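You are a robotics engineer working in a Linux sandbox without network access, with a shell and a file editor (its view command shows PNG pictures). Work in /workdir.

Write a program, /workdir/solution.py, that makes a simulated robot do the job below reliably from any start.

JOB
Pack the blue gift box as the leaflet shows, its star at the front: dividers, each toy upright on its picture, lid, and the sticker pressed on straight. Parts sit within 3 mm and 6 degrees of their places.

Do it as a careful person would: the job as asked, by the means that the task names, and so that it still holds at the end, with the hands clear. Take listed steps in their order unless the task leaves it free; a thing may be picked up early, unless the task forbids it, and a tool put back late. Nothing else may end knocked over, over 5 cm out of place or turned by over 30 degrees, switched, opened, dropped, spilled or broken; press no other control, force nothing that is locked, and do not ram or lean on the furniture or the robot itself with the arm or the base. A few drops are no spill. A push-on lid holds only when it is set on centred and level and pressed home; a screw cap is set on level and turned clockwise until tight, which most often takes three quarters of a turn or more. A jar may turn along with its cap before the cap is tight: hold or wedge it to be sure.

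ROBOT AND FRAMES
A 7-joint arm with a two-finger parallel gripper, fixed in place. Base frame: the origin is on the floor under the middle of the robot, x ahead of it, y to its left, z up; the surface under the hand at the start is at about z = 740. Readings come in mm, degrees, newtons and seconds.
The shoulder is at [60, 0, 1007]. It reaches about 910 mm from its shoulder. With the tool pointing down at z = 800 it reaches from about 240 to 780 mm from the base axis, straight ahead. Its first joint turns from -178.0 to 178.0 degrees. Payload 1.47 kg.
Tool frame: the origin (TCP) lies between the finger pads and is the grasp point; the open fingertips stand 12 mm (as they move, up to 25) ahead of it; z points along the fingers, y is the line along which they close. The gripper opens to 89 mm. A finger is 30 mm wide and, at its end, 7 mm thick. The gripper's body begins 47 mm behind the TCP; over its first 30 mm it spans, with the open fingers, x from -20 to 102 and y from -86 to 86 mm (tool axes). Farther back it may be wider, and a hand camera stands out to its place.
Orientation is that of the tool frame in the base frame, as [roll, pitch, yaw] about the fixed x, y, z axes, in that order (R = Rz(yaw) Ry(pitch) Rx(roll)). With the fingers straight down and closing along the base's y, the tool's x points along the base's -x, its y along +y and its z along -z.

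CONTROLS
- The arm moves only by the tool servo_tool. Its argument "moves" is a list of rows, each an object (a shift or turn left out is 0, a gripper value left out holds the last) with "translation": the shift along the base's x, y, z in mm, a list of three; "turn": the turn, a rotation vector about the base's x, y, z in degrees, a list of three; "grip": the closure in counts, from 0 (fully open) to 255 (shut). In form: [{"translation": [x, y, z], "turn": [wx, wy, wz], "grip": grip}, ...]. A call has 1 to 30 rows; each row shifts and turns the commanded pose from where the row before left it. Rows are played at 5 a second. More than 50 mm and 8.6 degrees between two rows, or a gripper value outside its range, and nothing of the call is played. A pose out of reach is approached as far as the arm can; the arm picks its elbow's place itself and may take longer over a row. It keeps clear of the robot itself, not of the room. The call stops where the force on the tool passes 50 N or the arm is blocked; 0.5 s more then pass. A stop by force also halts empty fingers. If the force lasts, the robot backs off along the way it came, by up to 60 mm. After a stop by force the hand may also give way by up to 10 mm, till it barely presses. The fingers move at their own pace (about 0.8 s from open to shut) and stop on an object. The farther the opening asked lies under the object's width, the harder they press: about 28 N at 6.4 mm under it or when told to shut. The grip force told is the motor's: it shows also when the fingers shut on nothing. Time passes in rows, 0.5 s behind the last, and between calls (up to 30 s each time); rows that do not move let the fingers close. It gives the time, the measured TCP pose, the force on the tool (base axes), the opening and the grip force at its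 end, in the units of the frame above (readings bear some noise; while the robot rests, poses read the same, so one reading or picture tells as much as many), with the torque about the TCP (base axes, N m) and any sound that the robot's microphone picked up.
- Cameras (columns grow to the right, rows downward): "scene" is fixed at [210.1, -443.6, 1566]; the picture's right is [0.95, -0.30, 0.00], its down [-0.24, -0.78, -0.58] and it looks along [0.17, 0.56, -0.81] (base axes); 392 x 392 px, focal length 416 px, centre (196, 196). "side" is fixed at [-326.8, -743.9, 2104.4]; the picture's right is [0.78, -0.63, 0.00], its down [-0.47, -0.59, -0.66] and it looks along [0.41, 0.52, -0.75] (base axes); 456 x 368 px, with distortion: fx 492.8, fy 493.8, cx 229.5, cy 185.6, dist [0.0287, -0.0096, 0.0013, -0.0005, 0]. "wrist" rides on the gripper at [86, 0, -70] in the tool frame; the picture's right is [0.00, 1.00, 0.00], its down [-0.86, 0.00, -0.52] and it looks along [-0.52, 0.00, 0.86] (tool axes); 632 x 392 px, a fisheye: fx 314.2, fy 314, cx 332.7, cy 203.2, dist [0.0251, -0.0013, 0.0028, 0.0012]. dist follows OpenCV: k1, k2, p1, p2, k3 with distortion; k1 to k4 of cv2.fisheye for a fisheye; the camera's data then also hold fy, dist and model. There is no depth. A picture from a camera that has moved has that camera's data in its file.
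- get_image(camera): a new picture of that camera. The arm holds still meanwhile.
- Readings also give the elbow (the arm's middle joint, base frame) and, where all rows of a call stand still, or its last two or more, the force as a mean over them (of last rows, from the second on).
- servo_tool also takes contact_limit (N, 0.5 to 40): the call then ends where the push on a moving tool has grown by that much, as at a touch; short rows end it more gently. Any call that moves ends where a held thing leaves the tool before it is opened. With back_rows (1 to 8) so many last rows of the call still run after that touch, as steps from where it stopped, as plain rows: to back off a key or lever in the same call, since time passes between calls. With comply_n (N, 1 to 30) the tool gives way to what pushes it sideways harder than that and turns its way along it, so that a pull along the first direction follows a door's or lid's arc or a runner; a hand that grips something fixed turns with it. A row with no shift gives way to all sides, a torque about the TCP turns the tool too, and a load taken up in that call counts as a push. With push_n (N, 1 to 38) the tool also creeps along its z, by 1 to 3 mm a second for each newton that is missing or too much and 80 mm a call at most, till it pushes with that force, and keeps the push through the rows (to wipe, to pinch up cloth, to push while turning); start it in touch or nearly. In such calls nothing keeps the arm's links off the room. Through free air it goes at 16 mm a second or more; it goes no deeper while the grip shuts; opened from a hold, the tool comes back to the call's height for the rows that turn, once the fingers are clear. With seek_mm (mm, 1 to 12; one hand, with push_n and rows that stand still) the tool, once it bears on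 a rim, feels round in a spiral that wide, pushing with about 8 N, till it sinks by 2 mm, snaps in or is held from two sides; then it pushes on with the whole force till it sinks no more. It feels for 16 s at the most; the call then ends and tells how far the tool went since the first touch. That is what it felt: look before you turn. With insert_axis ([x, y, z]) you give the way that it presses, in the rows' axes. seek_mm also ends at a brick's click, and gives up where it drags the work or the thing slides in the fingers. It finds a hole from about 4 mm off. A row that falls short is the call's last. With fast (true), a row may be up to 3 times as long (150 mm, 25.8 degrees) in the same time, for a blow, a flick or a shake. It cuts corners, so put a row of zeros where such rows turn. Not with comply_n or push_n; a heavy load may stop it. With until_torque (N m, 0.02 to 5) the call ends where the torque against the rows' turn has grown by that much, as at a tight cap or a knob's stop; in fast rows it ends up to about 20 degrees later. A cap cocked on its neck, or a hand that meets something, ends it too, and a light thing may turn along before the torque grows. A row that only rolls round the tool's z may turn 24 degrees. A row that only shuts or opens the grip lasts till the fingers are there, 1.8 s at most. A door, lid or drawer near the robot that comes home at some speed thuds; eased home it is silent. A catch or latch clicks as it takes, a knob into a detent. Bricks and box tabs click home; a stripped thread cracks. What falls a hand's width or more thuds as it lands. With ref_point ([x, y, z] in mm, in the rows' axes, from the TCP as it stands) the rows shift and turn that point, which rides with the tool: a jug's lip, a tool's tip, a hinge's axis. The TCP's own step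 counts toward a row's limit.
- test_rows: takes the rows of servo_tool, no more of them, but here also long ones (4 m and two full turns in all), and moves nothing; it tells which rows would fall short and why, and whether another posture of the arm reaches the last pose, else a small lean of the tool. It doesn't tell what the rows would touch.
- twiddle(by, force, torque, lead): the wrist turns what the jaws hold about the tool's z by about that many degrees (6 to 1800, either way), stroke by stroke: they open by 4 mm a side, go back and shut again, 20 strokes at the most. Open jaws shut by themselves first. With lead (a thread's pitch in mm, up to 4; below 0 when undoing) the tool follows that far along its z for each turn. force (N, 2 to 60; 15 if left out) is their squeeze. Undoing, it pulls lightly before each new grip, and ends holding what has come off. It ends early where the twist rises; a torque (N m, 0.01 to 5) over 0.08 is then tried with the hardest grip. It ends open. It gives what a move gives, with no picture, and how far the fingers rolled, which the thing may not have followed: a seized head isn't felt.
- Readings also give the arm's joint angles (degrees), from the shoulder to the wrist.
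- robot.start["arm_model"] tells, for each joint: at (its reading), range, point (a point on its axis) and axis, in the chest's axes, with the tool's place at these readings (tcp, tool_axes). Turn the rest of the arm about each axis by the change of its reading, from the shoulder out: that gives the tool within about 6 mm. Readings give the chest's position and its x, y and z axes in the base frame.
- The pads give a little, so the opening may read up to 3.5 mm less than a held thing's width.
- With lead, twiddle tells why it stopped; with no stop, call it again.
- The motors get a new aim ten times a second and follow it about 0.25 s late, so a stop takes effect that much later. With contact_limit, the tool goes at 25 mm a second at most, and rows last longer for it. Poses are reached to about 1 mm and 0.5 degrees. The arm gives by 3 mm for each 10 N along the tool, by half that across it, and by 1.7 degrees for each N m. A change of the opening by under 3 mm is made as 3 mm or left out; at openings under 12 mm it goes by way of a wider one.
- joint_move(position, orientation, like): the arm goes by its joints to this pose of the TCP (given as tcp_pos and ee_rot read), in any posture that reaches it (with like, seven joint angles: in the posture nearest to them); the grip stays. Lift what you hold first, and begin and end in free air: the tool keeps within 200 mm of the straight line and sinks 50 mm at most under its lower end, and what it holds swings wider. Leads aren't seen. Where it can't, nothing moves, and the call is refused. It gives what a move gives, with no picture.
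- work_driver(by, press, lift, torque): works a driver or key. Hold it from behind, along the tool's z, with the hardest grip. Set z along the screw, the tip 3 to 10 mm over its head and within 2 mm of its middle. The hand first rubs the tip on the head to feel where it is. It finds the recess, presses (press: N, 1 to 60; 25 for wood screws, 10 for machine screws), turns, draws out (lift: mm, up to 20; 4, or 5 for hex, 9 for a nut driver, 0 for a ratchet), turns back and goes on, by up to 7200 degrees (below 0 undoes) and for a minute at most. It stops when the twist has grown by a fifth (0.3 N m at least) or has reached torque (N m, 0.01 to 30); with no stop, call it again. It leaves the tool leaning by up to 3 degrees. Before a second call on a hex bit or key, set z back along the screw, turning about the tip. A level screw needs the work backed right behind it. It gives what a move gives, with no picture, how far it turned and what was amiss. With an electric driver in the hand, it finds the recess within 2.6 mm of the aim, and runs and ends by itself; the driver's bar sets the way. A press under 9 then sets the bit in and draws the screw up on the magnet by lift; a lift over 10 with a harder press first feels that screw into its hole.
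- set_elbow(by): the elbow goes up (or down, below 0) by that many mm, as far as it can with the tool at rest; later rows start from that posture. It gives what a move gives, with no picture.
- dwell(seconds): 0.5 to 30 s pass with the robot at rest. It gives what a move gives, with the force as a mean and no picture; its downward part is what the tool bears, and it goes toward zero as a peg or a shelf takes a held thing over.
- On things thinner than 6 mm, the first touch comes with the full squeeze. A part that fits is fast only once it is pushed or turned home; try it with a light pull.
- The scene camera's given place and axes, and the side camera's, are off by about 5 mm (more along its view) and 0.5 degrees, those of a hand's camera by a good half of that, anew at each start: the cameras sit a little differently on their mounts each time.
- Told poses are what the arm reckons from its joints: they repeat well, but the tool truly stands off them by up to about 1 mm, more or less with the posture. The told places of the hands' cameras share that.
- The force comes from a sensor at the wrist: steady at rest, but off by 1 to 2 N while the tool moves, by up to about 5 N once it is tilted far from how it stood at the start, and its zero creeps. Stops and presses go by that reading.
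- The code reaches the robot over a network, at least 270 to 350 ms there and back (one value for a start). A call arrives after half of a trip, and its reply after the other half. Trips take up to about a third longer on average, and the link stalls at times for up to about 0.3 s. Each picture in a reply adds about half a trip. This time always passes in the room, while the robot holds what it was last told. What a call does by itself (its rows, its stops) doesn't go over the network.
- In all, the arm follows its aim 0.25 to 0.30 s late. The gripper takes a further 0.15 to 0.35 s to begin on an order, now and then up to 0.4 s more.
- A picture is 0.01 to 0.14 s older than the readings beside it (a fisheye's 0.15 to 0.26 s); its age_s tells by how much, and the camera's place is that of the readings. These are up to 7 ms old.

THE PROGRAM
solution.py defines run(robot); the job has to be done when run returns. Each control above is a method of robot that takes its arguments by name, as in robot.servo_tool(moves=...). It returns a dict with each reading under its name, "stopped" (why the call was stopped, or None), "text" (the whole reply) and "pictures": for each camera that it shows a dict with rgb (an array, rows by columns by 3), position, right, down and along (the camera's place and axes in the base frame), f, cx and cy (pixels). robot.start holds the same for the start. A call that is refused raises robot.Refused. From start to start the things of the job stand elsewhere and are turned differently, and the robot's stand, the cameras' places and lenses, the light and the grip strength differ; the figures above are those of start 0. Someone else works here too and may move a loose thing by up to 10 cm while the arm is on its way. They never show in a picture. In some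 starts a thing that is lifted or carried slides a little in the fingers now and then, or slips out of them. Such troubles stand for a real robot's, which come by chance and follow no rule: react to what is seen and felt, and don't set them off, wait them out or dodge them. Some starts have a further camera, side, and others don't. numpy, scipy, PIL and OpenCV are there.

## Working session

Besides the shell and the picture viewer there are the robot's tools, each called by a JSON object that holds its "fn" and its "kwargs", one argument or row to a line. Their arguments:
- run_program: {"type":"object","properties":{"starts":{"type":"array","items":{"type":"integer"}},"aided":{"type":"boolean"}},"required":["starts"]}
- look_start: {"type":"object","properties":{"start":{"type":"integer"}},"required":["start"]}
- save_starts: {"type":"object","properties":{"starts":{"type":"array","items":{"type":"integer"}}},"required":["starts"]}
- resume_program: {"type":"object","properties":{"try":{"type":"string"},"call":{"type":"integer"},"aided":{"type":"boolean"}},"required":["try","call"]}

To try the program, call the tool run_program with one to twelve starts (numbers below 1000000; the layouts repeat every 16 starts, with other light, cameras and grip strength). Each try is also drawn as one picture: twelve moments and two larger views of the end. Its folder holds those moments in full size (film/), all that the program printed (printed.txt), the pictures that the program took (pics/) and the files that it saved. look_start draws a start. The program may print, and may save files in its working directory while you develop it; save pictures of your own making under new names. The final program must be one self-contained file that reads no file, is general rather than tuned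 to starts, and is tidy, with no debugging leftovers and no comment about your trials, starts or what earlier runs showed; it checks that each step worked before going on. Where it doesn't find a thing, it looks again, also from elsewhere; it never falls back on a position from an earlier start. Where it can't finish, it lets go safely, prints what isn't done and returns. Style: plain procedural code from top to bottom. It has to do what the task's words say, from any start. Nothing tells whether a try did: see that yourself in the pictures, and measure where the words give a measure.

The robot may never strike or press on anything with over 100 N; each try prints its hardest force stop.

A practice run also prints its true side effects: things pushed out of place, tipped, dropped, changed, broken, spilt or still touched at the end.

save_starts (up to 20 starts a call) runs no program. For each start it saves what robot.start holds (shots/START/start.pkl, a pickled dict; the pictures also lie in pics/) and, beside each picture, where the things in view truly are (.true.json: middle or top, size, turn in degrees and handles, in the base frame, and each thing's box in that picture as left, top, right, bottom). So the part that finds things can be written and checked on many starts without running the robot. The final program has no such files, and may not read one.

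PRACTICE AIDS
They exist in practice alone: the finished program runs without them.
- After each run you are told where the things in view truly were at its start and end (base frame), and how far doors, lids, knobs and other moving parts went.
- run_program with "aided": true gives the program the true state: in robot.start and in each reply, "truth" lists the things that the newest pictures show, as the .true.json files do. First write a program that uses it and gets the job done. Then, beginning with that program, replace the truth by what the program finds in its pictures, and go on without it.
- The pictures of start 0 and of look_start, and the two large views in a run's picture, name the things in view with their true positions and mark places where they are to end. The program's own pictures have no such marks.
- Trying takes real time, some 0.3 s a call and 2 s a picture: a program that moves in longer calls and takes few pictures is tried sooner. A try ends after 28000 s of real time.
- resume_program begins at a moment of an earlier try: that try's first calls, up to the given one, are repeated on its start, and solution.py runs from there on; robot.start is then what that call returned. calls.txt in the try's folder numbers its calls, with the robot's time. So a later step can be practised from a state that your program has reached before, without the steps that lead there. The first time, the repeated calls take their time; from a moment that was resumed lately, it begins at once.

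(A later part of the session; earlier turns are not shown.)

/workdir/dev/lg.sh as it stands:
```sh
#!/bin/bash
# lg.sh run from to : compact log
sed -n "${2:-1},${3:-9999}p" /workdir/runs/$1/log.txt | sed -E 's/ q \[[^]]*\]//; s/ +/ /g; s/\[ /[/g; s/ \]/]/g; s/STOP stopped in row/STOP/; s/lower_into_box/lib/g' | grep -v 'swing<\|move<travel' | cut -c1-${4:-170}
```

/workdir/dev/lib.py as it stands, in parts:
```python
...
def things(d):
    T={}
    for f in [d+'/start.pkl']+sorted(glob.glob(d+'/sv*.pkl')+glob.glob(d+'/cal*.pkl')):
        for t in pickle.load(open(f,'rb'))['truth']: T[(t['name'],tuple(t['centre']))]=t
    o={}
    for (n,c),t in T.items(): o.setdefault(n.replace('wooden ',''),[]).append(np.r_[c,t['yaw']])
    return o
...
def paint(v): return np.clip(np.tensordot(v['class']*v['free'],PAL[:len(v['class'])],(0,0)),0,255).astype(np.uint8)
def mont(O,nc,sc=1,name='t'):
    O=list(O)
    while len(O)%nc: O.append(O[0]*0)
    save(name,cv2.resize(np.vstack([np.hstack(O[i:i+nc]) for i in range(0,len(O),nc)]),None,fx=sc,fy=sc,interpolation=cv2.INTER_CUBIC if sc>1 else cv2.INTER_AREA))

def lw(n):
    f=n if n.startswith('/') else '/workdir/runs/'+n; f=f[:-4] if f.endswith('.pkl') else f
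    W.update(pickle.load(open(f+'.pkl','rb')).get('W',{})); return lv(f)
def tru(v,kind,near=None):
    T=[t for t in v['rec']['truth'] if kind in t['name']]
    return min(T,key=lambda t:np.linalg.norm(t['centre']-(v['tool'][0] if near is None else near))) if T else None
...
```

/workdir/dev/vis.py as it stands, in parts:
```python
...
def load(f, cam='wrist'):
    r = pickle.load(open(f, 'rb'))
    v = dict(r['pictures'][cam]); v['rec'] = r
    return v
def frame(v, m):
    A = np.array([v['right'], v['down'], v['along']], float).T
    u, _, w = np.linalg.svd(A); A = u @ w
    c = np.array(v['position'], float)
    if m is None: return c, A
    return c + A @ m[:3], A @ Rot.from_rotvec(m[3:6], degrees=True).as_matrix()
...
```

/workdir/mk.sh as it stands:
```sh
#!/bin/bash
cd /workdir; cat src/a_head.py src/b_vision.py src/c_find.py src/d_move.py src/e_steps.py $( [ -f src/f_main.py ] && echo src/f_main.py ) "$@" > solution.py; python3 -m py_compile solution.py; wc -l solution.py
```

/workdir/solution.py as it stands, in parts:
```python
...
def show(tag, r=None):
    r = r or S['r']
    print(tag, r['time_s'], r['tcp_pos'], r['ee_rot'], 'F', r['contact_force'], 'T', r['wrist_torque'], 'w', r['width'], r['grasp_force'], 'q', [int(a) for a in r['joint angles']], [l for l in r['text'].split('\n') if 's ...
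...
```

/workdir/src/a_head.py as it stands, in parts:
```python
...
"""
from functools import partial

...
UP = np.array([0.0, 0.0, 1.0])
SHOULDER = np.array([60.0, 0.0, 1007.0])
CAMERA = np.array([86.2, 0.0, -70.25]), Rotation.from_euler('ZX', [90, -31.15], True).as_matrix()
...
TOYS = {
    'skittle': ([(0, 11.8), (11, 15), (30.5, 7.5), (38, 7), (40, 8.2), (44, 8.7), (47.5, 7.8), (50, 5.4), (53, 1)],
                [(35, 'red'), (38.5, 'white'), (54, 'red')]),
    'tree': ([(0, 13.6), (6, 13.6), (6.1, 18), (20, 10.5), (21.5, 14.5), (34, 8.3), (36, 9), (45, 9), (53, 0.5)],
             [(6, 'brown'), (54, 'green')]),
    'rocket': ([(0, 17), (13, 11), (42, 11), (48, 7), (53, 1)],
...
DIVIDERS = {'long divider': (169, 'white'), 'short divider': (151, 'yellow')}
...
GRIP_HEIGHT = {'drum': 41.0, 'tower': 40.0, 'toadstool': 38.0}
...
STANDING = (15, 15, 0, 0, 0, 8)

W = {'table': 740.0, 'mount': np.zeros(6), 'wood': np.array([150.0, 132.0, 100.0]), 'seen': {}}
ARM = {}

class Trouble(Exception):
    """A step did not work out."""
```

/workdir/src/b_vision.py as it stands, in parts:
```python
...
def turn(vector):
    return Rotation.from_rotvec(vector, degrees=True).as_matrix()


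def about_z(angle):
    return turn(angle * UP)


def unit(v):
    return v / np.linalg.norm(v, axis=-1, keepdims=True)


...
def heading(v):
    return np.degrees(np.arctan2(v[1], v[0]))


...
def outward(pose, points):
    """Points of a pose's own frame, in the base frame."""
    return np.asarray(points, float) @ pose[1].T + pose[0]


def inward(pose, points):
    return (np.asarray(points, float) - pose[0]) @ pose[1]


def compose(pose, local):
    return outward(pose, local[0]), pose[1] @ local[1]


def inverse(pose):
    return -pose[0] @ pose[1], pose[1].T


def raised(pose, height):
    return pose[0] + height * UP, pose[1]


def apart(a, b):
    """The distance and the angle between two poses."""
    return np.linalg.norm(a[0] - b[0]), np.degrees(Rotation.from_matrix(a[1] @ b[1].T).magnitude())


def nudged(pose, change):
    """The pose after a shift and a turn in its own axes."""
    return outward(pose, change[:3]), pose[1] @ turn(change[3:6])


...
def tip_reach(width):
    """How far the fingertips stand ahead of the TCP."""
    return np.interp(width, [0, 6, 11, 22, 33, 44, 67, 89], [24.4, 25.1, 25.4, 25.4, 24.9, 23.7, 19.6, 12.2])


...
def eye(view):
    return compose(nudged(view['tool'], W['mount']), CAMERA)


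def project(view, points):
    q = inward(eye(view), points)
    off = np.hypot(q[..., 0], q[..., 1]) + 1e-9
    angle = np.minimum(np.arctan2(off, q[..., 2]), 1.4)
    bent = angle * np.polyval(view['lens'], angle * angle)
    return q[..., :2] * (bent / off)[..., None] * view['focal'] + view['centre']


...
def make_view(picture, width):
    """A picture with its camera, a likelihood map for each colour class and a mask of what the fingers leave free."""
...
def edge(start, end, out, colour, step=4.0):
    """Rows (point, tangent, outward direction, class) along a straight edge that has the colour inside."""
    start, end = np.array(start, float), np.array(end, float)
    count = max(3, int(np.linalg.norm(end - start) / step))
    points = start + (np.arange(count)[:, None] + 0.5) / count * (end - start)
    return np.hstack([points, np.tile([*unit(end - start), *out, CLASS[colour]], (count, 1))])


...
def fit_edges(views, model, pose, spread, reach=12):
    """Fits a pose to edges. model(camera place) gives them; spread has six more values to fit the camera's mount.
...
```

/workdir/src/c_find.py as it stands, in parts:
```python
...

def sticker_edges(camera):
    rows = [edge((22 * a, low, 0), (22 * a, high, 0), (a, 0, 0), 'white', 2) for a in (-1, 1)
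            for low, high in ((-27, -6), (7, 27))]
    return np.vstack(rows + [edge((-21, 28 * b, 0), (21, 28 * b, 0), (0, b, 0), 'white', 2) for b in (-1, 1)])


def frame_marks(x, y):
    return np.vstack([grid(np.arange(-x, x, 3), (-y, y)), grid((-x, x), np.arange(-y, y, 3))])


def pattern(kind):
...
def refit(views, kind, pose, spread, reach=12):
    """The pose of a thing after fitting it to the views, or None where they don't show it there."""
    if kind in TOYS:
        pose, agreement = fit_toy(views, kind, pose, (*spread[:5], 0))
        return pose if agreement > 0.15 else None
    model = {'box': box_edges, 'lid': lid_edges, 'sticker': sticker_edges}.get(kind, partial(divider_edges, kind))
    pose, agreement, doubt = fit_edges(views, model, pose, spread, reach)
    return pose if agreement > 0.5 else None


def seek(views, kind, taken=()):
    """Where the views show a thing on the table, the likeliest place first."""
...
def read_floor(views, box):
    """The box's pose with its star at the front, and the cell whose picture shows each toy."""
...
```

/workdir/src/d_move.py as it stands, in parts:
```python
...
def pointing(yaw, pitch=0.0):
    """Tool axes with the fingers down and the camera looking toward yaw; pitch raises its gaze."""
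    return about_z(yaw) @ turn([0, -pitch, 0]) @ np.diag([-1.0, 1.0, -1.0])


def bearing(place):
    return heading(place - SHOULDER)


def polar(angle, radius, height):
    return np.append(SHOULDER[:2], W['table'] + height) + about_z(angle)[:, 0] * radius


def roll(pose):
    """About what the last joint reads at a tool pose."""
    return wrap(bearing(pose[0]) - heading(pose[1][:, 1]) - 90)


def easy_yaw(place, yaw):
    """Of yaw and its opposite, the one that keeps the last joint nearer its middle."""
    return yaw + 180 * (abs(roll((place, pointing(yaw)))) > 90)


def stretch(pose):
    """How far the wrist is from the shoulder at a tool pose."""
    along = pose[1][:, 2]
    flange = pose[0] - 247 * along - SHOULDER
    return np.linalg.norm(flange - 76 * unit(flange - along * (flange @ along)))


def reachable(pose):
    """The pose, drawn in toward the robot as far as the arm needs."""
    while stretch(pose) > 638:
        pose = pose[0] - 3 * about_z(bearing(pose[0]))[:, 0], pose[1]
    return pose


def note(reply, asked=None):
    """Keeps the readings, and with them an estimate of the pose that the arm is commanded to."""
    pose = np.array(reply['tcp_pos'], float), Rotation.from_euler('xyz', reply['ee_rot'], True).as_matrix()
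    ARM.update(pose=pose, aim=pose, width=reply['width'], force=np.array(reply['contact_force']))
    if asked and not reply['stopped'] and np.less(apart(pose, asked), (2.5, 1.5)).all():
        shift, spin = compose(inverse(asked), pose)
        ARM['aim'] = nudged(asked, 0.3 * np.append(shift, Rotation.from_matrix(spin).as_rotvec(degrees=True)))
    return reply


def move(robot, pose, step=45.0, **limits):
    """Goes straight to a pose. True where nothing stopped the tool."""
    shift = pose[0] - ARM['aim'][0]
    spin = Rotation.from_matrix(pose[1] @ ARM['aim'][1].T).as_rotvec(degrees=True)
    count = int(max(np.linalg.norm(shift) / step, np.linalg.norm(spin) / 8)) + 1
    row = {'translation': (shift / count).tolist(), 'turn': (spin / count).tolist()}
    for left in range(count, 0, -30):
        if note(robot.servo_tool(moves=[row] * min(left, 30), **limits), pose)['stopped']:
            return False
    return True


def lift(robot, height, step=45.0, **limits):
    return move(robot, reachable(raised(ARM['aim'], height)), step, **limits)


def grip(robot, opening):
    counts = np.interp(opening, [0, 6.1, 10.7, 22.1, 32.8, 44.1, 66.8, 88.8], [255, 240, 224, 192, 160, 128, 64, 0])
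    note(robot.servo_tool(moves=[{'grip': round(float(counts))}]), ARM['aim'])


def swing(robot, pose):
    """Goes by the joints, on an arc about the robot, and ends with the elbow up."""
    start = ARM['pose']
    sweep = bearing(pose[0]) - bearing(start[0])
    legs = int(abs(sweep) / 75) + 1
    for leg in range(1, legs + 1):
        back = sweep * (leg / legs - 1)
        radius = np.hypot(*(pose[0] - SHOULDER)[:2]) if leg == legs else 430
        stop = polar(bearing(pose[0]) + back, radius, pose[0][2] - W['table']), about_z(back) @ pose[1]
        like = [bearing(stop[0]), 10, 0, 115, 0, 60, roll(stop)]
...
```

```bash
cd /workdir; python3 - <<'E'
d=open('src/d_move.py').read()
i=d.index('def note(reply'); 
d=d[:i]+'''def note(reply, asked=None):
    """Keeps the readings and the pose that the arm is commanded to, and notices a lost load. True where nothing stopped."""
    pose = np.array(reply['tcp_pos'], float), Rotation.from_euler('xyz', reply['ee_rot'], True).as_matrix()
    arrived = asked and not reply['stopped'] and np.less(apart(pose, asked), (2.5, 1.5)).all()
    ARM.update(pose=pose, aim=asked if arrived else pose, width=reply['width'])
    if LOAD and (ARM['width'] < LOAD['narrowest'] or 'left the tool' in str(reply['stopped'])):
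        kind = LOAD['kind']
        W['fallen'][kind] = outward(pose, LOAD['held'][0])
        LOAD.clear()
        raise Trouble(f'the {kind} slipped out of the fingers')
    return not reply['stopped']


def follow(robot, poses, step, **limits):
    """Goes through the poses on straight lines, step mm to a row. True where nothing stopped the tool."""
    rows = []
    for start, end in zip([ARM['aim']] + poses, poses):
        shift = end[0] - start[0]
        spin = Rotation.from_matrix(end[1] @ start[1].T).as_rotvec(degrees=True)
        count = int(max(np.linalg.norm(shift) / step, np.linalg.norm(spin) / 8)) + 1
        rows += [{'translation': (shift / count).tolist(), 'turn': (spin / count).tolist()}] * count
    return all(note(robot.servo_tool(moves=rows[k:k + 30], **limits), poses[-1]) for k in range(0, len(rows), 30))


def move(robot, pose, step=45.0, **limits):
    return follow(robot, [pose], step, **limits)


def lift(robot, height, step=45.0, **limits):
    return move(robot, reachable(raised(ARM['aim'], height)), step, **limits)


def grip(robot, opening):
    counts = np.interp(opening, [0, 6.1, 10.7, 22.1, 32.8, 44.1, 66.8, 88.8], [255, 240, 224, 192, 160, 128, 64, 0])
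    note(robot.servo_tool(moves=[{'grip': round(float(counts))}]), ARM['aim'])


def open_to(robot, opening):
    """Sets the opening of fingers that hold nothing."""
    if not LOAD and abs(ARM['width'] - opening) > 2:
        grip(robot, opening)


def swing(robot, pose):
    """Goes by the joints, on an arc about the robot, and ends with the elbow up."""
    sweep = bearing(pose[0]) - bearing(ARM['pose'][0])
    legs = int(abs(sweep) / 75) + 1
    for leg in range(1, legs + 1):
        back = sweep * (leg / legs - 1)
        radius = np.hypot(*(pose[0] - SHOULDER)[:2]) if leg == legs else 430
        stop = polar(bearing(pose[0]) + back, radius, pose[0][2] - W['table']), about_z(back) @ pose[1]
        like = [bearing(stop[0]), 10, 0, 115, 0, 60, roll(stop)]
        angles = Rotation.from_matrix(stop[1]).as_euler('xyz', degrees=True)
        try:
            clear = note(robot.joint_move(position=stop[0].tolist(), orientation=angles.tolist(),
                                          like=[float(angle) for angle in like]), stop)
        except robot.Refused:
            clear = move(robot, stop)
        require(clear, 'the arm met something on its way')


def travel(robot, pose):
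    """Goes to a pose above the things on the table."""
    distance, angle = apart(ARM['pose'], pose)
    if distance > 130 or angle > 45:
        level = W['table'] + 190
        if ARM['pose'][0][2] < level - 15:
            lift(robot, level - ARM['pose'][0][2])
        swing(robot, reachable(raised(pose, max(level - pose[0][2], 0))))
    require(move(robot, reachable(pose)), 'the arm met something on its way')


def look(robot):
    return make_view(robot.get_image(camera='wrist')['pictures']['wrist'], ARM['width'])


def look_from(robot, pose):
    travel(robot, pose)
    return look(robot)
'''
d=d.replace('''def roll(pose):''','''def camera_at(place, height, axes):
    """The tool pose that has the camera at a height straight above a place."""
    return np.append(place[:2], W['table'] + height) - axes @ CAMERA[0], axes


def overhead(place, height, offset, pitch):
    """A tool pose from which the camera gazes at a place; offset is its yaw against the bearing."""
    axes = pointing(bearing(place) + offset, pitch)
    gaze = axes @ CAMERA[1][:, 2]
    return camera_at(place + gaze * (height - 30) / gaze[2], height, axes)


def tips_at(place, axes, width):
    """The tool pose that has the fingertips at a place."""
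    return place - tip_reach(width) * axes[:, 2], axes


def roll(pose):''')
open('src/d_move.py','w').write(d)

a=open('src/a_head.py').read()
a=a.replace("'seen': {}}\nARM = {}","'seen': {}, 'fallen': {}}\nARM = {}\nLOAD = {}")
a=a.replace('''    """A step did not work out."""
''','''    """A step did not work out."""


def require(fine, trouble):
    if not fine:
        raise Trouble(trouble)
''')
open('src/a_head.py','w').write(a)
c=open('src/c_find.py').read()
c=c.replace("return pose if agreement > 0.15 else None","return pose if agreement > 0.25 else None")
c=c.replace('''def sticker_edges(camera):
    rows = [edge((22 * a, low, 0), (22 * a, high, 0), (a, 0, 0), 'white', 2) for a in (-1, 1)
            for low, high in ((-27, -6), (7, 27))]
    return np.vstack(rows + [edge((-21, 28 * b, 0), (21, 28 * b, 0), (0, b, 0), 'white', 2) for b in (-1, 1)])
''','''def sticker_edges(camera):
    rows = [edge((22 * a, low, 0), (22 * a, high, 0), (a, 0, 0), 'white', 2) for a in (-1, 1)
            for low, high in ((-27, -6), (7, 27))]
    return np.vstack(rows + [edge((-21, 28 * b, 0), (21, 28 * b, 0), (0, b, 0), 'white', 2) for b in (-1, 1)])


def free_end_edges(camera):
    rows = sticker_edges(camera)
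    return rows[rows[:, 1] > 10]
''')
c=c.replace("""    model = {'box': box_edges, 'lid': lid_edges, 'sticker': sticker_edges}.get(kind, partial(divider_edges, kind))
""","""    models = {'box': box_edges, 'lid': lid_edges, 'sticker': sticker_edges, 'free end': free_end_edges}
    model = models.get(kind, partial(divider_edges, kind))
""")
open('src/c_find.py','w').write(c)
E
cat > src/e_steps.py <<'E'


# ---------------------------------------------------------------- finding things

def survey(robot, radius, side):
    """Pictures all round the front of the robot, looking along the arc to one side."""
    open_to(robot, 89)
    angles = sorted(range(-40, 111, 30), reverse=bool(bearing(ARM['pose'][0]) > 35))
    return [look_from(robot, (polar(angle, radius, 315), pointing(angle + 90 * side, -10))) for angle in angles]


def footprints(kind):
    """The ground that the large things cover, where kind is not to be sought."""
    halves = {'box': (88, 79), 'lid': (92, 83), 'sticker': (20, 20)}
    return [(pose, halves[name]) for name, pose in W['seen'].items() if name in halves and name != kind]


def guesses(robot, kind):
    """Places to try for a thing: where it was last seen, then what more and more pictures show."""
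    def likely(views):
        return [pose for pose, _ in seek(views, kind, footprints(kind))]

    last = W['seen'].get(kind)
    yield from [last] if last else likely(W['survey'])[:2 if kind in DIVIDERS else 1]
    open_to(robot, 89)
    near = last[0] if last else ARM['pose'][0]
    yield from likely([look_from(robot, overhead(near, 330, offset, -25)) for offset in (100, -100)])[:1]
    for radius, side in ((430, -1), (560, 1)):
        W['survey'] = survey(robot, radius, side)
        yield from likely(W['survey'])[:2]


def locate(robot, kind, stand, opening):
    """Finds a thing and ends with the hand at stand(pose) above it. Gives its pose as seen from there, and the view."""
    for pose in guesses(robot, kind):
        open_to(robot, opening)
        for _ in range(3):
            guess = pose
            view = look_from(robot, stand(guess))
            pose = refit([view], kind, guess, STANDING, 16)
            if pose is None:
                break
            if apart(pose, guess)[0] < 10 and apart(pose, guess)[1] < 4:
                return pose, view
    raise Trouble(f'the {kind} was not found')


def study_table(robot):
    """Finds everything. The box is measured from all sides, and with it the camera's mount and the table's height."""
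    W['survey'] = survey(robot, 430, -1)
    for box in guesses(robot, 'box'):
        views = [look_from(robot, overhead(box[0], *stand)) for stand in
                 ((260, -60, 0), (230, -90, -30), (260, -180, 0), (340, -180, 0), (330, -270, -30), (260, -300, 0))]
        box, agreement, _ = fit_edges(views, box_edges, box, (15, 15, 5, 0, 0, 5, 4, 4, 4, 0.4, 0.4, 0.4), 16)
        if agreement > 0.75:
            W['table'] = box[0][2]
            W['seen']['box'], W['cells'] = read_floor(views + W['survey'], box)
            break
        W['mount'] = np.zeros(6)
    require('box' in W['seen'], 'the box was not found')
    for kind in ['lid', 'sticker', *TOYS]:
        for pose, _ in seek(W['survey'], kind, footprints(kind))[:1]:
            W['seen'][kind] = pose


def keep_box(box):
    """Notes a new pose of the box, with the front that is nearest to the last one. What is packed goes along."""
    last = W['seen']['box']
    W['seen']['box'] = box = box[0], box[1] @ about_z(180 * (box[1][:, 0] @ last[1][:, 0] < 0))
    for kind in TOYS:
        if kind in W['seen'] and (abs(inward(last, W['seen'][kind][0])[:2]) < (85, 76)).all():
            W['seen'][kind] = compose(box, compose(inverse(last), W['seen'][kind]))


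def find_box(robot):
    keep_box(locate(robot, 'box', lambda box: overhead(box[0], 250, -180, 0), 89)[0])


def in_box(x, y, z, yaw):
    """A place in the box's frame, turned by yaw or its opposite, whichever suits the arm."""
    box = W['seen']['box']
    front = heading(box[1][:, 0])
    return np.array([x, y, z], float), about_z(easy_yaw(outward(box, (x, y, z)), front + yaw) - front)


# ---------------------------------------------------------------- taking and placing

def take(robot, kind, place, grasp, narrowest):
    """Grips the thing at a place from above and lifts it. Its x axis is taken to lie along the fingers' faces."""
    opening = ARM['width']
    travel(robot, raised(grasp, 60))
    move(robot, raised(grasp, 28))
    require(move(robot, grasp, 5, contact_limit=6), f'the fingers met something at the {kind}')
    grip(robot, 0)
    require(narrowest < ARM['width'] < opening - 3, f'the fingers missed the {kind}')
    held = compose(inverse(ARM['aim']), (place, about_z(heading(grasp[1][:, 1]) - 90)))
    along, across = unit(held[1][:, 0] * [1, 0, 1]), np.array([0.0, 1.0, 0.0])
    LOAD.update(kind=kind, narrowest=narrowest, source=grasp,
                held=(held[0] * [1, 0, 1], np.array([along, across, np.cross(along, across)]).T))
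    W['fallen'].pop(kind, None)
    lift(robot, 30, 8)
    lift(robot, 45, 20)


def let_go(robot, wider):
    LOAD.clear()
    grip(robot, ARM['width'] + wider)
    lift(robot, 28, 10)
    lift(robot, 50)


def sink(robot, pose):
    """Lowers the tool to a pose and on until it bears. Gives how far above the pose it stopped."""
    if move(robot, raised(pose, 6), 3, contact_limit=5):
        move(robot, raised(pose, -6), 1.5, contact_limit=5)
    return ARM['pose'][0][2] - pose[0][2]


def free_hand(robot):
    """Sets a load down where it was taken, and leaves the hand empty above the things."""
    if LOAD:
        source = LOAD['source']
        lift(robot, max(source[0][2] + 75 - ARM['pose'][0][2], 0), 15)
        travel(robot, raised(source, 75))
        sink(robot, source)
    let_go(robot, 10)


def goal(place):
    """The tool pose that has the load at a place in the box's frame."""
    return compose(compose(W['seen']['box'], place), inverse(LOAD['held']))


def measure_load(view):
    """Corrects the pose of the load in the tool's frame."""
    if LOAD['kind'] not in TOYS:
        spread = (6, 2, 6, 4, 4, 3) if LOAD['kind'] == 'lid' else (6, 1, 0, 0, 0, 0)
        pose = refit([view], LOAD['kind'], compose(view['tool'], LOAD['held']), spread, 24)
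        if pose:
            LOAD['held'] = compose(inverse(view['tool']), pose)


def line_up(robot, place, hover):
    """Hovers above a place in the box's frame, and measures from there the load and, unless that hides it, the box."""
    for _ in range(4):
        before = goal(place)
        view = look_from(robot, raised(before, hover))
        measure_load(view)
        box = W['seen']['box'] if LOAD['kind'] == 'lid' else refit([view], 'box', W['seen']['box'], STANDING, 16)
        if box is None:
            find_box(robot)
        else:
            keep_box(box)
            if apart(goal(place), before)[0] < 12:
                return
    raise Trouble('the box would not stay in place')


def press(robot, place, yaw, force):
    """Presses on a place with the shut fingertips. Gives how far above it they stopped."""
    pose = tips_at(place, pointing(yaw), 0)
    if move(robot, raised(pose, 3), 5, contact_limit=force):
        move(robot, raised(pose, -4 - force * 0.35), 1.5, contact_limit=force)
    return ARM['pose'][0][2] - pose[0][2]


# ---------------------------------------------------------------- dividers

def divider_grasp(pose):
    return tips_at(pose[0] - 13 * UP, pointing(easy_yaw(pose[0], heading(pose[1][:, 0])), -12), 3)


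def slip_between_walls(robot, place):
    """Dips the divider's near end into the box, leads it to the wall and levels it. True where it is between the walls."""
    corner = np.array([-DIVIDERS[LOAD['kind']][0] / 2, 0, -36])

    def dipped(gap, height, slope):
        axes = turn([0, -slope, 0])
        return goal(compose(place, (corner + [gap, 0, height] - axes @ corner, axes)))

    move(robot, dipped(2.5, 66, 4))
    return follow(robot, [dipped(2.5, 50, 4), dipped(-0.7, 50, 4), dipped(-1.9, 50, 0)], 1.5, contact_limit=5)


def divider_seated(robot, kind, place):
    """Presses near both ends of a divider's place. True where its top edge is felt there."""
    top = compose(W['seen']['box'], place)
    yaw = heading(top[1][:, 0])
    open_to(robot, 0)
    heights = []
    for side in (-1, 1):
        spot = outward(top, (side * (DIVIDERS[kind][0] / 2 - 27), 0, 0))
        travel(robot, tips_at(spot + 45 * UP, pointing(yaw), 0))
        heights.append(press(robot, spot, yaw, 6))
        lift(robot, 45 - heights[-1])
    return max(np.abs(heights)) < 3


def fit_divider(robot, kind, x, y, yaw):
    pose, _ = locate(robot, kind, lambda guess: raised(divider_grasp(guess), 90), 20)
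    take(robot, kind, pose[0], divider_grasp(pose), 1.5)
    place = in_box(x, y, 40, yaw)
    for _ in range(3):
        line_up(robot, place, 92)
        if slip_between_walls(robot, place):
            for aside in (0, 0, 0.8, -0.8):
                view = look(robot)
                measure_load(view)
                keep_box(refit([view], 'box', W['seen']['box'], STANDING, 10) or W['seen']['box'])
                aim = goal(nudged(place, np.array([0, aside, 0, 0, 0, 0])))
                move(robot, raised(aim, 43), 3, contact_limit=5)
                height = sink(robot, aim)
                if height < 7:
                    let_go(robot, 10)
                    require(divider_seated(robot, kind, place), f'a {kind} is not down in its guides')
                    return
                lift(robot, 50 - height, 5)
        lift(robot, 30, 10)
    raise Trouble(f'a {kind} would not go in')


# ---------------------------------------------------------------- toys

def grip_width(kind):
    outline = np.array(TOYS[kind][0])
    return 2 * np.interp(np.arange(GRIP_HEIGHT.get(kind, 37.5), 52), *outline.T, right=0).max()


def obstacles(kind):
    """Points on the upper outlines of what stands about."""
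    ring = np.array([about_z(angle)[:, 0] * 15 for angle in range(0, 360, 20)]) + 24 * UP
    shapes = {'box': np.vstack([frame_marks(88, 79), frame_marks(85, 76)]) + 62 * UP,
              'lid': frame_marks(45, 10) + 44 * UP,
              'sticker': np.vstack([frame_marks(22, 28), frame_marks(56, 55) + [0, 52, 0]])}
    return np.vstack([outward(pose, shapes.get(name, ring)) for name, pose in W['seen'].items() if name != kind])


def clearance(tool, opening, points):
    """How far the hand at a pose stays from the points; below zero where they are in its way."""
    x, y, z = inward(tool, points).T
    tip, half = tip_reach(opening), opening / 2
    parts = ((0, 15, half + 7, tip), (0, 15, half + 13, tip - 8), (0, 18, half + 28, tip - 38), (41, 61, 86, -47))
    gaps = np.array([[abs(x - middle) - long, abs(y) - wide, z - front] for middle, long, wide, front in parts])
    return (np.linalg.norm(np.maximum(gaps, 0), axis=1) + np.minimum(gaps.max(1), 0)).min()


def toy_grasp(kind, pose):
    """The grasp from above, and its opening, that keeps the hand clear of the neighbours and the arm within reach."""
    around = obstacles(kind)
    around = around[np.argsort(np.linalg.norm(around - pose[0], axis=1))[:400]]
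    tips = pose[0] + (GRIP_HEIGHT.get(kind, 37.5) - 26) * UP
    front = heading(W['seen']['box'][1][:, 0])
    options = []
    for yaw, pitch, lean, spare in product(range(0, 360, 15), (0, -7, 7, -14, 14, -21, 21, -28), (0, -6, 6), (14, 8)):
        grasp = tips_at(tips, pointing(front + yaw, pitch) @ turn([lean, 0, 0]), grip_width(kind))
        if abs(roll(grasp)) < 150:
            opening = grip_width(kind) + spare
            strain = max(205 - stretch(grasp), stretch(raised(grasp, 30)) - 638, 0)
            options.append((max(12 - clearance(grasp, opening, around), 0) ** 2 + 3 * strain + abs(pitch)
                            + 5 * abs(lean) - 5 * spare + abs(roll(grasp)) / 30, grasp, opening))
    return min(options, key=lambda option: option[0])[1:]


def find_toy(robot, kind):
    """Looks straight down on a toy. Gives how far it stands from its place in the box."""
    def stand(guess):
        return camera_at(guess[0], 210, pointing(heading(toy_grasp(kind, guess)[0][1][:, 1]) - 90, -15))

    pose, view = locate(robot, kind, stand, 60)
    if np.linalg.norm(inward(W['seen']['box'], pose[0])) < 100:
        keep_box(refit([view], 'box', W['seen']['box'], STANDING, 16) or W['seen']['box'])
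    W['seen'][kind] = pose
    return np.linalg.norm(inward(W['seen']['box'], pose[0])[:2] - W['cells'][kind])


def toy_place(kind):
    """A toy's place in the box. The fingers close along a wall, and in a corner they lean away from the other."""
    x, y = W['cells'][kind]
    place = in_box(x, y, 30, 0 if 76 - abs(y) > 85 - abs(x) else 90)
    lean = np.clip(grip_width(kind) / 2 - 10.5, 0, 5) if x and y else 0
    axes = turn([0, -np.sign(x) * lean, 0])
    return place[0] - 26 * UP + 26 * axes[:, 2], axes @ place[1]


def pack_toy(robot, kind):
    if find_toy(robot, kind) < 2:
        return
    grasp, opening = toy_grasp(kind, W['seen'][kind])
    open_to(robot, opening)
    take(robot, kind, W['seen'][kind][0], grasp, 6)
    place = toy_place(kind)
    for _ in range(2):
        line_up(robot, place, 85)
        move(robot, raised(goal(place), 62))
        height = sink(robot, goal(place))
        if height < 8:
            let_go(robot, 8)
            W['seen'][kind] = compose(W['seen']['box'], (np.array([*W['cells'][kind], 30]), np.eye(3)))
            require(find_toy(robot, kind) < 2, f'the {kind} is not on its picture')
            return
        lift(robot, 70 - height, 10)
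    raise Trouble(f'the {kind} would not go in')


# ---------------------------------------------------------------- lid

def lid_grasp(pose):
    """The grasp across the bow's knot, leaning as far as the arm's reach needs."""
    yaw = easy_yaw(pose[0], heading(pose[1][:, 0]))
    for pitch in range(0, -36, -5):
        grasp = tips_at(outward(pose, (0, 0, 25.5 + 15 * np.sin(np.radians(-pitch)))), pointing(yaw, pitch), 19)
        if stretch(raised(grasp, 30)) < 638:
            break
    return grasp


def lid_seated(robot):
    """Presses on the bow's knot. True where the lid is right down."""
    lid = compose(W['seen']['box'], in_box(0, 0, 43, 0))
    knot, yaw = outward(lid, (0, 0, 40)), heading(lid[1][:, 0])
    open_to(robot, 0)
    travel(robot, tips_at(knot + 35 * UP, pointing(yaw), 0))
    height = press(robot, knot, yaw, 15)
    lift(robot, 40)
    return abs(height) < 3


def close_lid(robot):
    find_box(robot)
    W['seen']['lid'], _ = locate(robot, 'lid', lambda guess: raised(lid_grasp(guess), 110), 36)
    take(robot, 'lid', W['seen']['lid'][0], lid_grasp(W['seen']['lid']), 12)
    place = in_box(0, 0, 43, 0)
    for aside in ((0, 0), (0, 0), (1, 1), (-1, -1), (1, -1), (-1, 1)):
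        line_up(robot, place, 60)
        aim = goal(nudged(place, np.array([*aside, 0, 0, 0, 0])))
        move(robot, raised(aim, 30))
        height = sink(robot, aim)
        if height < 7:
            let_go(robot, 16)
            W['seen']['lid'] = compose(W['seen']['box'], place)
            require(lid_seated(robot), 'the lid is not right down')
            return
        lift(robot, 35 - height, 10)
    raise Trouble('the lid would not go on')
E
cat > src/f_main.py <<'E'


# ---------------------------------------------------------------- the job

def persist(robot, step, *arguments):
    """Does a step. Where it goes wrong, frees the hand and tries again."""
    for left in range(5, -1, -1):
        try:
            return step(robot, *arguments)
        except Trouble:
            try:
                free_hand(robot)
            except Trouble:
                let_go(robot, 10)
            if not left:
                raise


def run(robot):
    note(robot.start)
    study_table(robot)
    for kind, x, y, yaw in (('long divider', 0, 24.75, 0), ('long divider', 0, -24.75, 0),
                            ('short divider', 27.75, 0, 90), ('short divider', -27.75, 0, 90)):
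        persist(robot, fit_divider, kind, x, y, yaw)
    for kind in W['cells']:
        persist(robot, pack_toy, kind)
    persist(robot, close_lid)
E
sed -i 's/^from functools import partial/from functools import partial\nfrom itertools import product/' src/a_head.py
cat > dev/dbg.py <<'E'


# ======== practice wrapper
import pickle, sys, time
np.set_printoptions(precision=1, suppress=True, linewidth=200)
_LOG = open('log.txt', 'w'); _N = {'pic': 0, 'call': 0, 'truth': [], 'all': {}}
def _log(*a): print(*a, file=_LOG, flush=True)
def _p(pose): return None if pose is None else f"{pose[0]} {Rotation.from_matrix(pose[1]).as_euler('xyz', degrees=True)}"
def _chain():
    f = sys._getframe(2); o = []
    while f and f.f_code.co_name not in ('run', '_run'):
        if f.f_code.co_name[0] not in '<_' and f.f_code.co_name not in ('follow', 'g', 'look', 'look_from', 'persist'): o.append(f.f_code.co_name)
        f = f.f_back
    return '<'.join(o[:3])
def _held():
    T = [t for t in _N['truth'] if LOAD and LOAD['kind'] in t['name']]
    if not T: return ''
    t = min(T, key=lambda t: np.linalg.norm(t['centre'] - outward(ARM['pose'], (0, 0, 30))))
    return f"HELD {t['name']} {inward(ARM['pose'], t['centre'])} tilt {t['tilt']} w {ARM['width']}"
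class _Spy:
    def __init__(s, r): s.r = r; s.start = r.start; s.Refused = r.Refused
    def __getattr__(s, n):
        def call(**k):
            _N['call'] += 1
            try: r = getattr(s.r, n)(**k)
            except s.r.Refused as e:
                _N['call'] -= 1; _log('  REFUSED', n, str(e)[:160], k if n == 'joint_move' else ''); raise
            if n == 'get_image':
                name = f"p{_N['pic']:03d}"; _N['pic'] += 1; _N['truth'] = r.get('truth', [])
                pickle.dump(dict(r, p=ARM['pose'][0], R=ARM['pose'][1], width=ARM['width'], W={k: v for k, v in W.items() if k != 'survey'}, LOAD=dict(LOAD), call=_N['call']), open(name + '.pkl', 'wb'))
                _log(f"#{_N['call']} {name}", _chain(), _held())
            else:
                snd = [l for l in r['text'].split('\n') if 'sound' in l or 'heard' in l]
                _log(f" #{_N['call']} {r['time_s']:.0f}s", _chain(), r['tcp_pos'], 'F', r['contact_force'], 'w', r['width'], 'q', [int(a) for a in r['joint angles']], *(['STOP', r['stopped'][15:50]] if r['stopped'] else []), *snd)
                if snd or (r['stopped'] and 'contact_limit' not in k): print('!', _N['call'], _chain(), LOAD.get('kind'), round(r['tcp_pos'][2]), (r['stopped'] or '')[15:45], *snd)
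            return r
        return call
def _wrap(name, fmt):
    if name not in globals(): return
    f = globals()[name]
    def g(*a, **k):
        r = f(*a, **k); _log('   ', name, fmt(r, *a)); return r
    globals()[name] = g
def _tr(kind, pose):
    t = [t for t in _N['truth'] if kind.replace('free end', 'sticker') in t['name']]
    if not t or pose is None: return ''
    t = min(t, key=lambda t: np.linalg.norm(t['centre'] - pose[0])); return f"TRUE {t['centre']} {t['yaw']} tilt {t['tilt']}"
def _rel(kind):
    b = [t for t in _N['truth'] if 'gift box' in t['name']]; t = [t for t in _N['truth'] if kind in t['name']]
    if not b or not t: return None
    box = W['seen']['box']
    return box[1].T @ (np.array(t[0]['centre']) - b[0]['centre'])
_wrap('refit', lambda r, v, kind, pose, *a: f"{kind} {_p(r)} d {None if r is None else inward(pose, r[0])} q {_N.get('q', 0):.2f} {_tr(kind, r or pose)}")
_wrap('measure_load', lambda r, v: f"{LOAD['kind']} {_p(LOAD['held'])}")
_wrap('seek', lambda r, v, kind, *a: f"{kind} {[(p[0][:2].round().tolist(), round(float(q), 2)) for p, q in r[:3]]}")
_wrap('study_table', lambda r, *a: f"{W['mount']} {_p(W['seen']['box'])} {list(W['cells'])}")
_wrap('find_toy', lambda r, robot, kind: f"{kind} {r:.1f} " + (f"ERR {inward(W['seen']['box'], W['seen'][kind][0])[:2] - W['cells'][kind]} true {None if _rel(kind) is None else _rel(kind)[:2] - W['cells'][kind]}" if r < 30 else ''))
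for _n in ('sink', 'press'): _wrap(_n, lambda r, *a: f'{r:.1f}')
for _n in ('slip_between_walls', 'divider_seated', 'lid_seated'): _wrap(_n, lambda r, *a: r)
for _n in ('fit_edges', 'fit_toy'):
    def _g(*a, _f=globals()[_n], **k):
        r = _f(*a, **k); _N['q'] = r[1]; return r
    globals()[_n] = _g
def _init(s, text):
    Exception.__init__(s, text); print('T', _N['call'], text); _log('TROUBLE', text)
Trouble.__init__ = _init
_run = run
def run(robot):
    t = time.process_time()
    try: _run(_Spy(robot))
    except Trouble as e: print('GAVE UP', e)
    finally: print('cpu', round(time.process_time() - t), 'pics', _N['pic'])
E
./mk.sh dev/dbg.py; python3 -m pyflakes solution.py 2>&1 | head
```

```text
1124 solution.py
python3.13: No module named pyflakes
```

{"fn": "run_program", "kwargs": {
  "starts": [0,2],
  "aided": true
}}

```text
start 0: the program ran to its end; ended at 1137 s after 643 calls; force stops 0; side effects: none; picture: runs/024_start0/film.png
truly, at the start (base frame, mm): toy gift box middle [479.0, 163.0, 771.0], turned -89.0 degrees; long divider middle [356.0, 451.0, 763.0], turned -77.0 degrees; short divider middle [323.0, 444.0, 763.0], turned -77.0 degrees; long divider middle [423.0, 466.0, 763.0], turned -77.0 degrees; short divider middle [390.0, 459.0, 763.0], turned -77.0 degrees; wooden skittle middle [333.0, -241.0, 766.0], turned -172.0 degrees; wooden tree middle [415.0, -26.0, 766.0], turned -120.0 degrees; wooden rocket middle [562.0, -111.0, 766.0], turned -168.0 degrees; wooden bell middle [590.0, 23.0, 766.0], turned 13.0 degrees; wooden lighthouse middle [356.0, 197.0, 766.0], turned 69.0 degrees; wooden toadstool middle [279.0, 25.0, 766.0], turned -101.0 degrees; wooden drum middle [290.0, 252.0, 763.0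], turned -27.0 degrees; wooden cupcake middle [349.0, 280.0, 766.0], turned -160.0 degrees; wooden tower middle [391.0, -210.0, 766.0], turned -69.0 degrees; ribboned lid middle [547.0, 405.0, 762.0], turned -90.0 degrees; gift sticker middle [610.0, -116.0, 816.0], turned -96.0 degrees
truly, at the end (base frame, mm): toy gift box middle [481.0, 166.0, 771.0], turned -89.0 degrees; long divider middle [506.0, 166.0, 762.0], turned -89.0 degrees; short divider middle [482.0, 138.0, 762.0], turned -180.0 degrees; long divider middle [457.0, 166.0, 762.0], turned -89.0 degrees; short divider middle [481.0, 194.0, 762.0], turned -179.0 degrees; wooden skittle middle [333.0, -241.0, 766.0], turned -172.0 degrees; wooden tree middle [415.0, -26.0, 766.0], turned -120.0 degrees; wooden rocket middle [531.0, 110.0, 770.0], turned -152.0 degrees; wooden bell middle [590.0, 23.0, 766.0], turned 13.0 degrees; wooden lighthouse middle [356.0, 197.0, 766.0], turned 69.0 degrees; wooden toadstool middle [279.0, 25.0, 766.0], turned -101.0 degrees; wooden drum middle [290.0, 252.0, 763.0], turned -27.0 degrees; wooden cupcake middle [349.0, 280.0, 766.0], turned -160.0 degrees; wooden tower middle [391.0, -210.0, 766.0], turned -69.0 degrees; ribboned lid middle [547.0, 405.0, 762.0], turned -90.0 degrees; gift sticker middle [610.0, -116.0, 816.0], turned -96.0 degrees
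T 261 the rocket was not found
T 333 the rocket was not found
T 407 the rocket was not found
T 483 the rocket was not found
T 559 the rocket was not found
T 634 the rocket was not found
GAVE UP the rocket was not found
cpu 60 pics 146

start 2: the program ran to its end; ended at 1096 s after 647 calls; force stops 0; side effects: none; picture: runs/024_start2/film.png
truly, at the start (base frame, mm): toy gift box middle [251.0, 545.0, 771.0], turned -51.0 degrees; long divider middle [14.0, 604.0, 763.0], turned -48.0 degrees; short divider middle [-11.0, 582.0, 763.0], turned -48.0 degrees; long divider middle [65.0, 650.0, 763.0], turned -48.0 degrees; short divider middle [39.0, 627.0, 763.0], turned -48.0 degrees; wooden skittle middle [481.0, 356.0, 766.0], turned 91.0 degrees; wooden tree middle [306.0, 380.0, 766.0], turned -129.0 degrees; wooden rocket middle [424.0, 163.0, 766.0], turned -35.0 degrees; wooden bell middle [421.0, 558.0, 766.0], turned -173.0 degrees; wooden lighthouse middle [311.0, 671.0, 766.0], turned -41.0 degrees; wooden toadstool middle [479.0, 261.0, 766.0], turned 160.0 degrees; wooden drum middle [376.0, 477.0, 763.0], turned -106.0 degrees; wooden cupcake middle [340.0, 301.0, 766.0], turned 135.0 degrees; wooden tower middle [510.0, 153.0, 766.0], turned 159.0 degrees; ribboned lid middle [153.0, 749.0, 762.0], turned -48.0 degrees; gift sticker middle [517.0, 441.0, 816.0], turned -75.0 degrees
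truly, at the end (base frame, mm): toy gift box middle [253.0, 557.0, 771.0], turned -50.0 degrees; long divider middle [234.0, 541.0, 762.0], turned -50.0 degrees; short divider middle [235.0, 578.0, 762.0], turned -140.0 degrees; long divider middle [272.0, 573.0, 762.0], turned -50.0 degrees; short divider middle [271.0, 536.0, 762.0], turned -140.0 degrees; wooden skittle middle [481.0, 356.0, 766.0], turned 91.0 degrees; wooden tree middle [306.0, 380.0, 766.0], turned -129.0 degrees; wooden rocket middle [326.0, 547.0, 770.0], turned -21.0 degrees; wooden bell middle [421.0, 558.0, 766.0], turned -173.0 degrees; wooden lighthouse middle [311.0, 671.0, 766.0], turned -41.0 degrees; wooden toadstool middle [479.0, 261.0, 766.0], turned 160.0 degrees; wooden drum middle [376.0, 477.0, 763.0], turned -106.0 degrees; wooden cupcake middle [340.0, 301.0, 766.0], turned 135.0 degrees; wooden tower middle [510.0, 153.0, 766.0], turned 159.0 degrees; ribboned lid middle [153.0, 749.0, 762.0], turned -48.0 degrees; gift sticker middle [517.0, 441.0, 816.0], turned -75.0 degrees
T 263 the rocket was not found
T 338 the rocket was not found
T 412 the rocket was not found
T 487 the rocket was not found
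T 563 the rocket was not found
T 638 the rocket was not found
GAVE UP the rocket was not found
cpu 61 pics 148
```

```bash
cd /workdir; dev/lg.sh 024_start0 40 100 190; grep -n "sink\|press \|slip_b\|seated" runs/024_start*/log.txt | grep -v "#" | sed 's/.*txt://' | tr -s ' \n' ' '; grep -n -m12 "refit rocket" runs/024_start0/log.txt; grep -m3 -B1 "refit rocket" runs/024_start0/log.txt
```

```text
 seek rocket [([561.0, -113.0], 0.99), ([324.0, -243.0], 0.39)]
 seek bell [([591.0, 24.0], 1.06), ([330.0, 492.0], 0.7), ([346.0, 424.0], 0.67)]
 seek lighthouse [([356.0, 194.0], 0.72), ([269.0, 299.0], 0.41), ([558.0, -105.0], 0.31)]
 seek toadstool [([277.0, 25.0], 0.94), ([276.0, 25.0], 0.78), ([276.0, 25.0], 0.75)]
 seek drum [([289.0, 252.0], 0.74), ([292.0, 249.0], 0.58)]
 seek cupcake [([350.0, 279.0], 1.05)]
 seek tower [([390.0, -210.0], 1.04), ([390.0, -210.0], 0.79), ([391.0, -210.0], 0.65)]
 study_table [1.2 2.1 4.8 0.2 0.2 -0.] [478.3 162.8 740.4] [0. 0. -89.1] ['rocket', 'tree', 'skittle', 'toadstool', 'lighthouse', 'bell', 'tower', 'cupcake', 'drum']
 seek long divider [([357.0, 447.0], 0.75), ([423.0, 465.0], 0.69)]
 #35 68s grip<open_to<locate [469.3, 107.8, 929.9] F [-0.1, -0.2, -0.1] w 19.9
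#38 p012 locate<fit_divider 
 refit long divider [355.9 451.2 781.4] [0. 0. 102.4] d [4.4 0.2 0.] q 1.00 TRUE [356.0, 451.0, 763.0] -77.0 tilt 0
 #40 76s move<take<fit_divider [356.8, 446.5, 820.6] F [0.0, 0.0, -0.4] w 19.9
 #41 79s move<take<fit_divider [357.1, 446.7, 792.1] F [-0.3, -0.3, -0.3] w 19.9
 #42 80s grip<take<fit_divider [357.2, 446.7, 792.4] F [-0.3, -0.2, -0.3] w 2.7
 #43 82s move<lift<take [356.8, 445.9, 822.3] F [-0.2, -0.2, -0.1] w 2.7
 #44 84s move<lift<take [357.0, 446.3, 867.6] F [0.0, -0.1, -0.2] w 2.7
 #45 85s move<lift<travel [356.4, 445.4, 930.3] F [-0.3, -0.2, -0.6] w 2.7
#48 p013 line_up<fit_divider HELD long divider [-1.8 0.4 29.9] tilt 0 w 2.7
 refit long divider [503.5 163.1 872.3] [-0. 0.2 -89.] d [0.3 0.5 -0.] q 1.00 TRUE [504.0, 163.0, 854.0] -89.0 tilt 0
 measure_load long divider [2.4 0.5 12.] [-180. 12. -180.]
 refit box [478.2 162.9 740.4] [0. 0. -89.1] d [-0.1 -0.1 0.] q 0.99 TRUE [479.0, 163.0, 771.0] -89.0 tilt 0
 #49 92s move<slip_between_walls<fit_divider [502.3, 159.1, 863.8] F [0.1, 0.0, 0.0] w 2.7
 #50 96s slip_between_walls<fit_divider [502.8, 159.8, 841.4] F [-0.3, -0.3, 0.2] w 2.7
 slip_between_walls True
#51 p014 fit_divider HELD long divider [-1.1 0.3 29.8] tilt 0 w 2.7
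 refit long divider [503.2 164.7 830.2] [-0.1 0. -89.1] d [-0. 0. 0.] q 1.00 TRUE [503.0, 165.0, 812.0] -89.0 tilt 0
 measure_load long divider [2.4 0.6 12.] [-180. 12. -180.]
 refit box [478.8 164.2 740.4] [0. 0. -89.1] d [-1.2 0.6 0.] q 0.99 TRUE [479.0, 164.0, 771.0] -89.0 tilt 0
 #52 99s move<fit_divider [503.3, 159.1, 834.6] F [0.1, 0.0, -0.1] w 2.7
 #53 102s move<sink<fit_divider [503.7, 159.3, 798.2] F [-0.2, -0.1, -0.1] w 2.7
 #54 105s move<sink<fit_divider [503.8, 159.7, 791.4] F [-0.4, 0.1, 0.4] w 2.7 STOP 9: the force on the tool changed by
 sink -0.2
 #55 106s grip<let_go<fit_divider [503.7, 159.6, 791.3] F [-0.2, -0.3, 0.1] w 12.8
 #56 108s move<lift<let_go [503.2, 159.5, 819.1] F [-0.1, -0.3, -0.3] w 12.8
 #57 109s move<lift<let_go [502.7, 159.6, 869.4] F [-0.2, 0.0, -0.3] w 12.8
 #58 111s grip<open_to<divider_seated [502.9, 159.7, 869.3] F [-0.2, 0.0, -0.1] w 0.0
 #60 115s move<press<divider_seated [502.4, 221.7, 807.1] F [-0.1, 0.0, 0.1] w 0.0
 #61 118s move<press<divider_seated [502.2, 221.9, 804.2] F [-0.2, -0.5, 0.9] w 0.0 STOP 7: the force on the tool changed by
 press -0.6
 #62 119s move<lift<divider_seated [501.9, 222.1, 849.8] F [-0.3, -0.1, 0.1] w 0.0
 #64 123s move<press<divider_seated [504.0, 106.9, 807.4] F [0.1, -0.1, 0.2] w 0.0
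 #65 125s move<press<divider_seated [504.9, 106.9, 804.3] F [-0.2, 0.0, 0.8] w 0.0 STOP 7: the force on the tool changed by
 press -0.5
 #66 127s move<lift<divider_seated [504.6, 107.1, 849.8] F [-0.4, 0.1, 0.0] w 0.0
 divider_seated True
 seek long divider [([357.0, 447.0], 0.75), ([423.0, 465.0], 0.69)]
 #67 132s grip<open_to<locate [504.6, 107.1, 850.0] F [-0.4, -0.2, -0.1] w 19.9
 #68 134s move<lift<travel [504.1, 107.2, 929.9] F [-0.1, -0.4, -0.1] w 19.9
#71 p015 locate<fit_divider 
 refit long divider None d None q 0.00 TRUE [423.0, 466.0, 763.0] -77.0 tilt 0
69: slip_between_walls True 77: sink -0.2 85: press -0.6 90: press -0.5 92: divider_seated True 118: slip_between_walls True 126: sink -0.2 134: press -0.3 139: press -0.5 141: divider_seated True 164: slip_between_walls True 172: sink 0.2 180: press -0.6 185: press -0.5 187: divider_seated True 213: slip_between_walls True 221: sink -0.7 229: press -0.7 234: press -0.5 236: divider_seated True 260: sink 0.4 69: slip_between_walls True 77: sink 5.1 85: press -0.8 90: press -1.0 92: divider_seated True 118: slip_between_walls True 126: sink -0.2 134: press -1.0 139: press -1.0 141: divider_seated True 164: slip_between_walls True 172: sink -0.0 180: press -0.7 185: press -1.0 187: divider_seated True 213: slip_between_walls True 221: sink -0.0 229: press -0.9 234: press -0.8 236: divider_seated True 260: sink -0.2 242:    refit rocket [ 561.  -110.8  766.4] [0. 0. 0.] d [0.  2.2 0. ] q 0.66 TRUE [562.0, -111.0, 766.0] -168.0 tilt 0
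267:    refit rocket None d None q -0.04 TRUE [531.0, 110.0, 770.0] -152.0 tilt 0
281:    refit rocket None d None q -0.14 TRUE [531.0, 110.0, 770.0] -152.0 tilt 0
309:    refit rocket None d None q -0.21 TRUE [531.0, 110.0, 770.0] -152.0 tilt 0
337:    refit rocket None d None q -0.02 TRUE [531.0, 110.0, 770.0] -152.0 tilt 0
342:    refit rocket None d None q -0.46 TRUE [531.0, 110.0, 770.0] -152.0 tilt 0
351:    refit rocket None d None q -0.01 TRUE [531.0, 110.0, 770.0] -152.0 tilt 0
365:    refit rocket None d None q -0.15 TRUE [531.0, 110.0, 770.0] -152.0 tilt 0
393:    refit rocket None d None q -0.22 TRUE [531.0, 110.0, 770.0] -152.0 tilt 0
421:    refit rocket None d None q -0.48 TRUE [531.0, 110.0, 770.0] -152.0 tilt 0
424:    refit rocket None d None q -0.03 TRUE [531.0, 110.0, 770.0] -152.0 tilt 0
432:    refit rocket None d None q -0.04 TRUE [531.0, 110.0, 770.0] -152.0 tilt 0
#174 p026 locate<find_toy<pack_toy 
    refit rocket [ 561.  -110.8  766.4] [0. 0. 0.] d [0.  2.2 0. ] q 0.66 TRUE [562.0, -111.0, 766.0] -168.0 tilt 0
--
#194 p028 locate<find_toy<pack_toy 
    refit rocket None d None q -0.04 TRUE [531.0, 110.0, 770.0] -152.0 tilt 0
--
#206 p031 locate<find_toy<pack_toy 
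    refit rocket None d None q -0.14 TRUE [531.0, 110.0, 770.0] -152.0 tilt 0
```

```bash
cd /workdir/dev; cat > v1.py <<'E'
from lib import *
O=[]
for a in sys.argv[1:]:
    n,kind=a.split(':'); v=lw(n); t=tru(v,kind); c=project(v,np.array(t['centre'])); off=np.int32(np.clip(c-80,0,[472,232]))
    for im in (v['raw'],paint(v)): O.append(cv2.resize(im[off[1]:off[1]+160,off[0]:off[0]+160],None,fx=2,fy=2,interpolation=cv2.INTER_CUBIC))
mont(O,min(4,len(O)))
E
python3 v1.py 024_start0/p026:rocket 024_start0/p028:rocket 024_start2/p026:rocket 024_start2/p028:rocket
```

```text
(no output)
```

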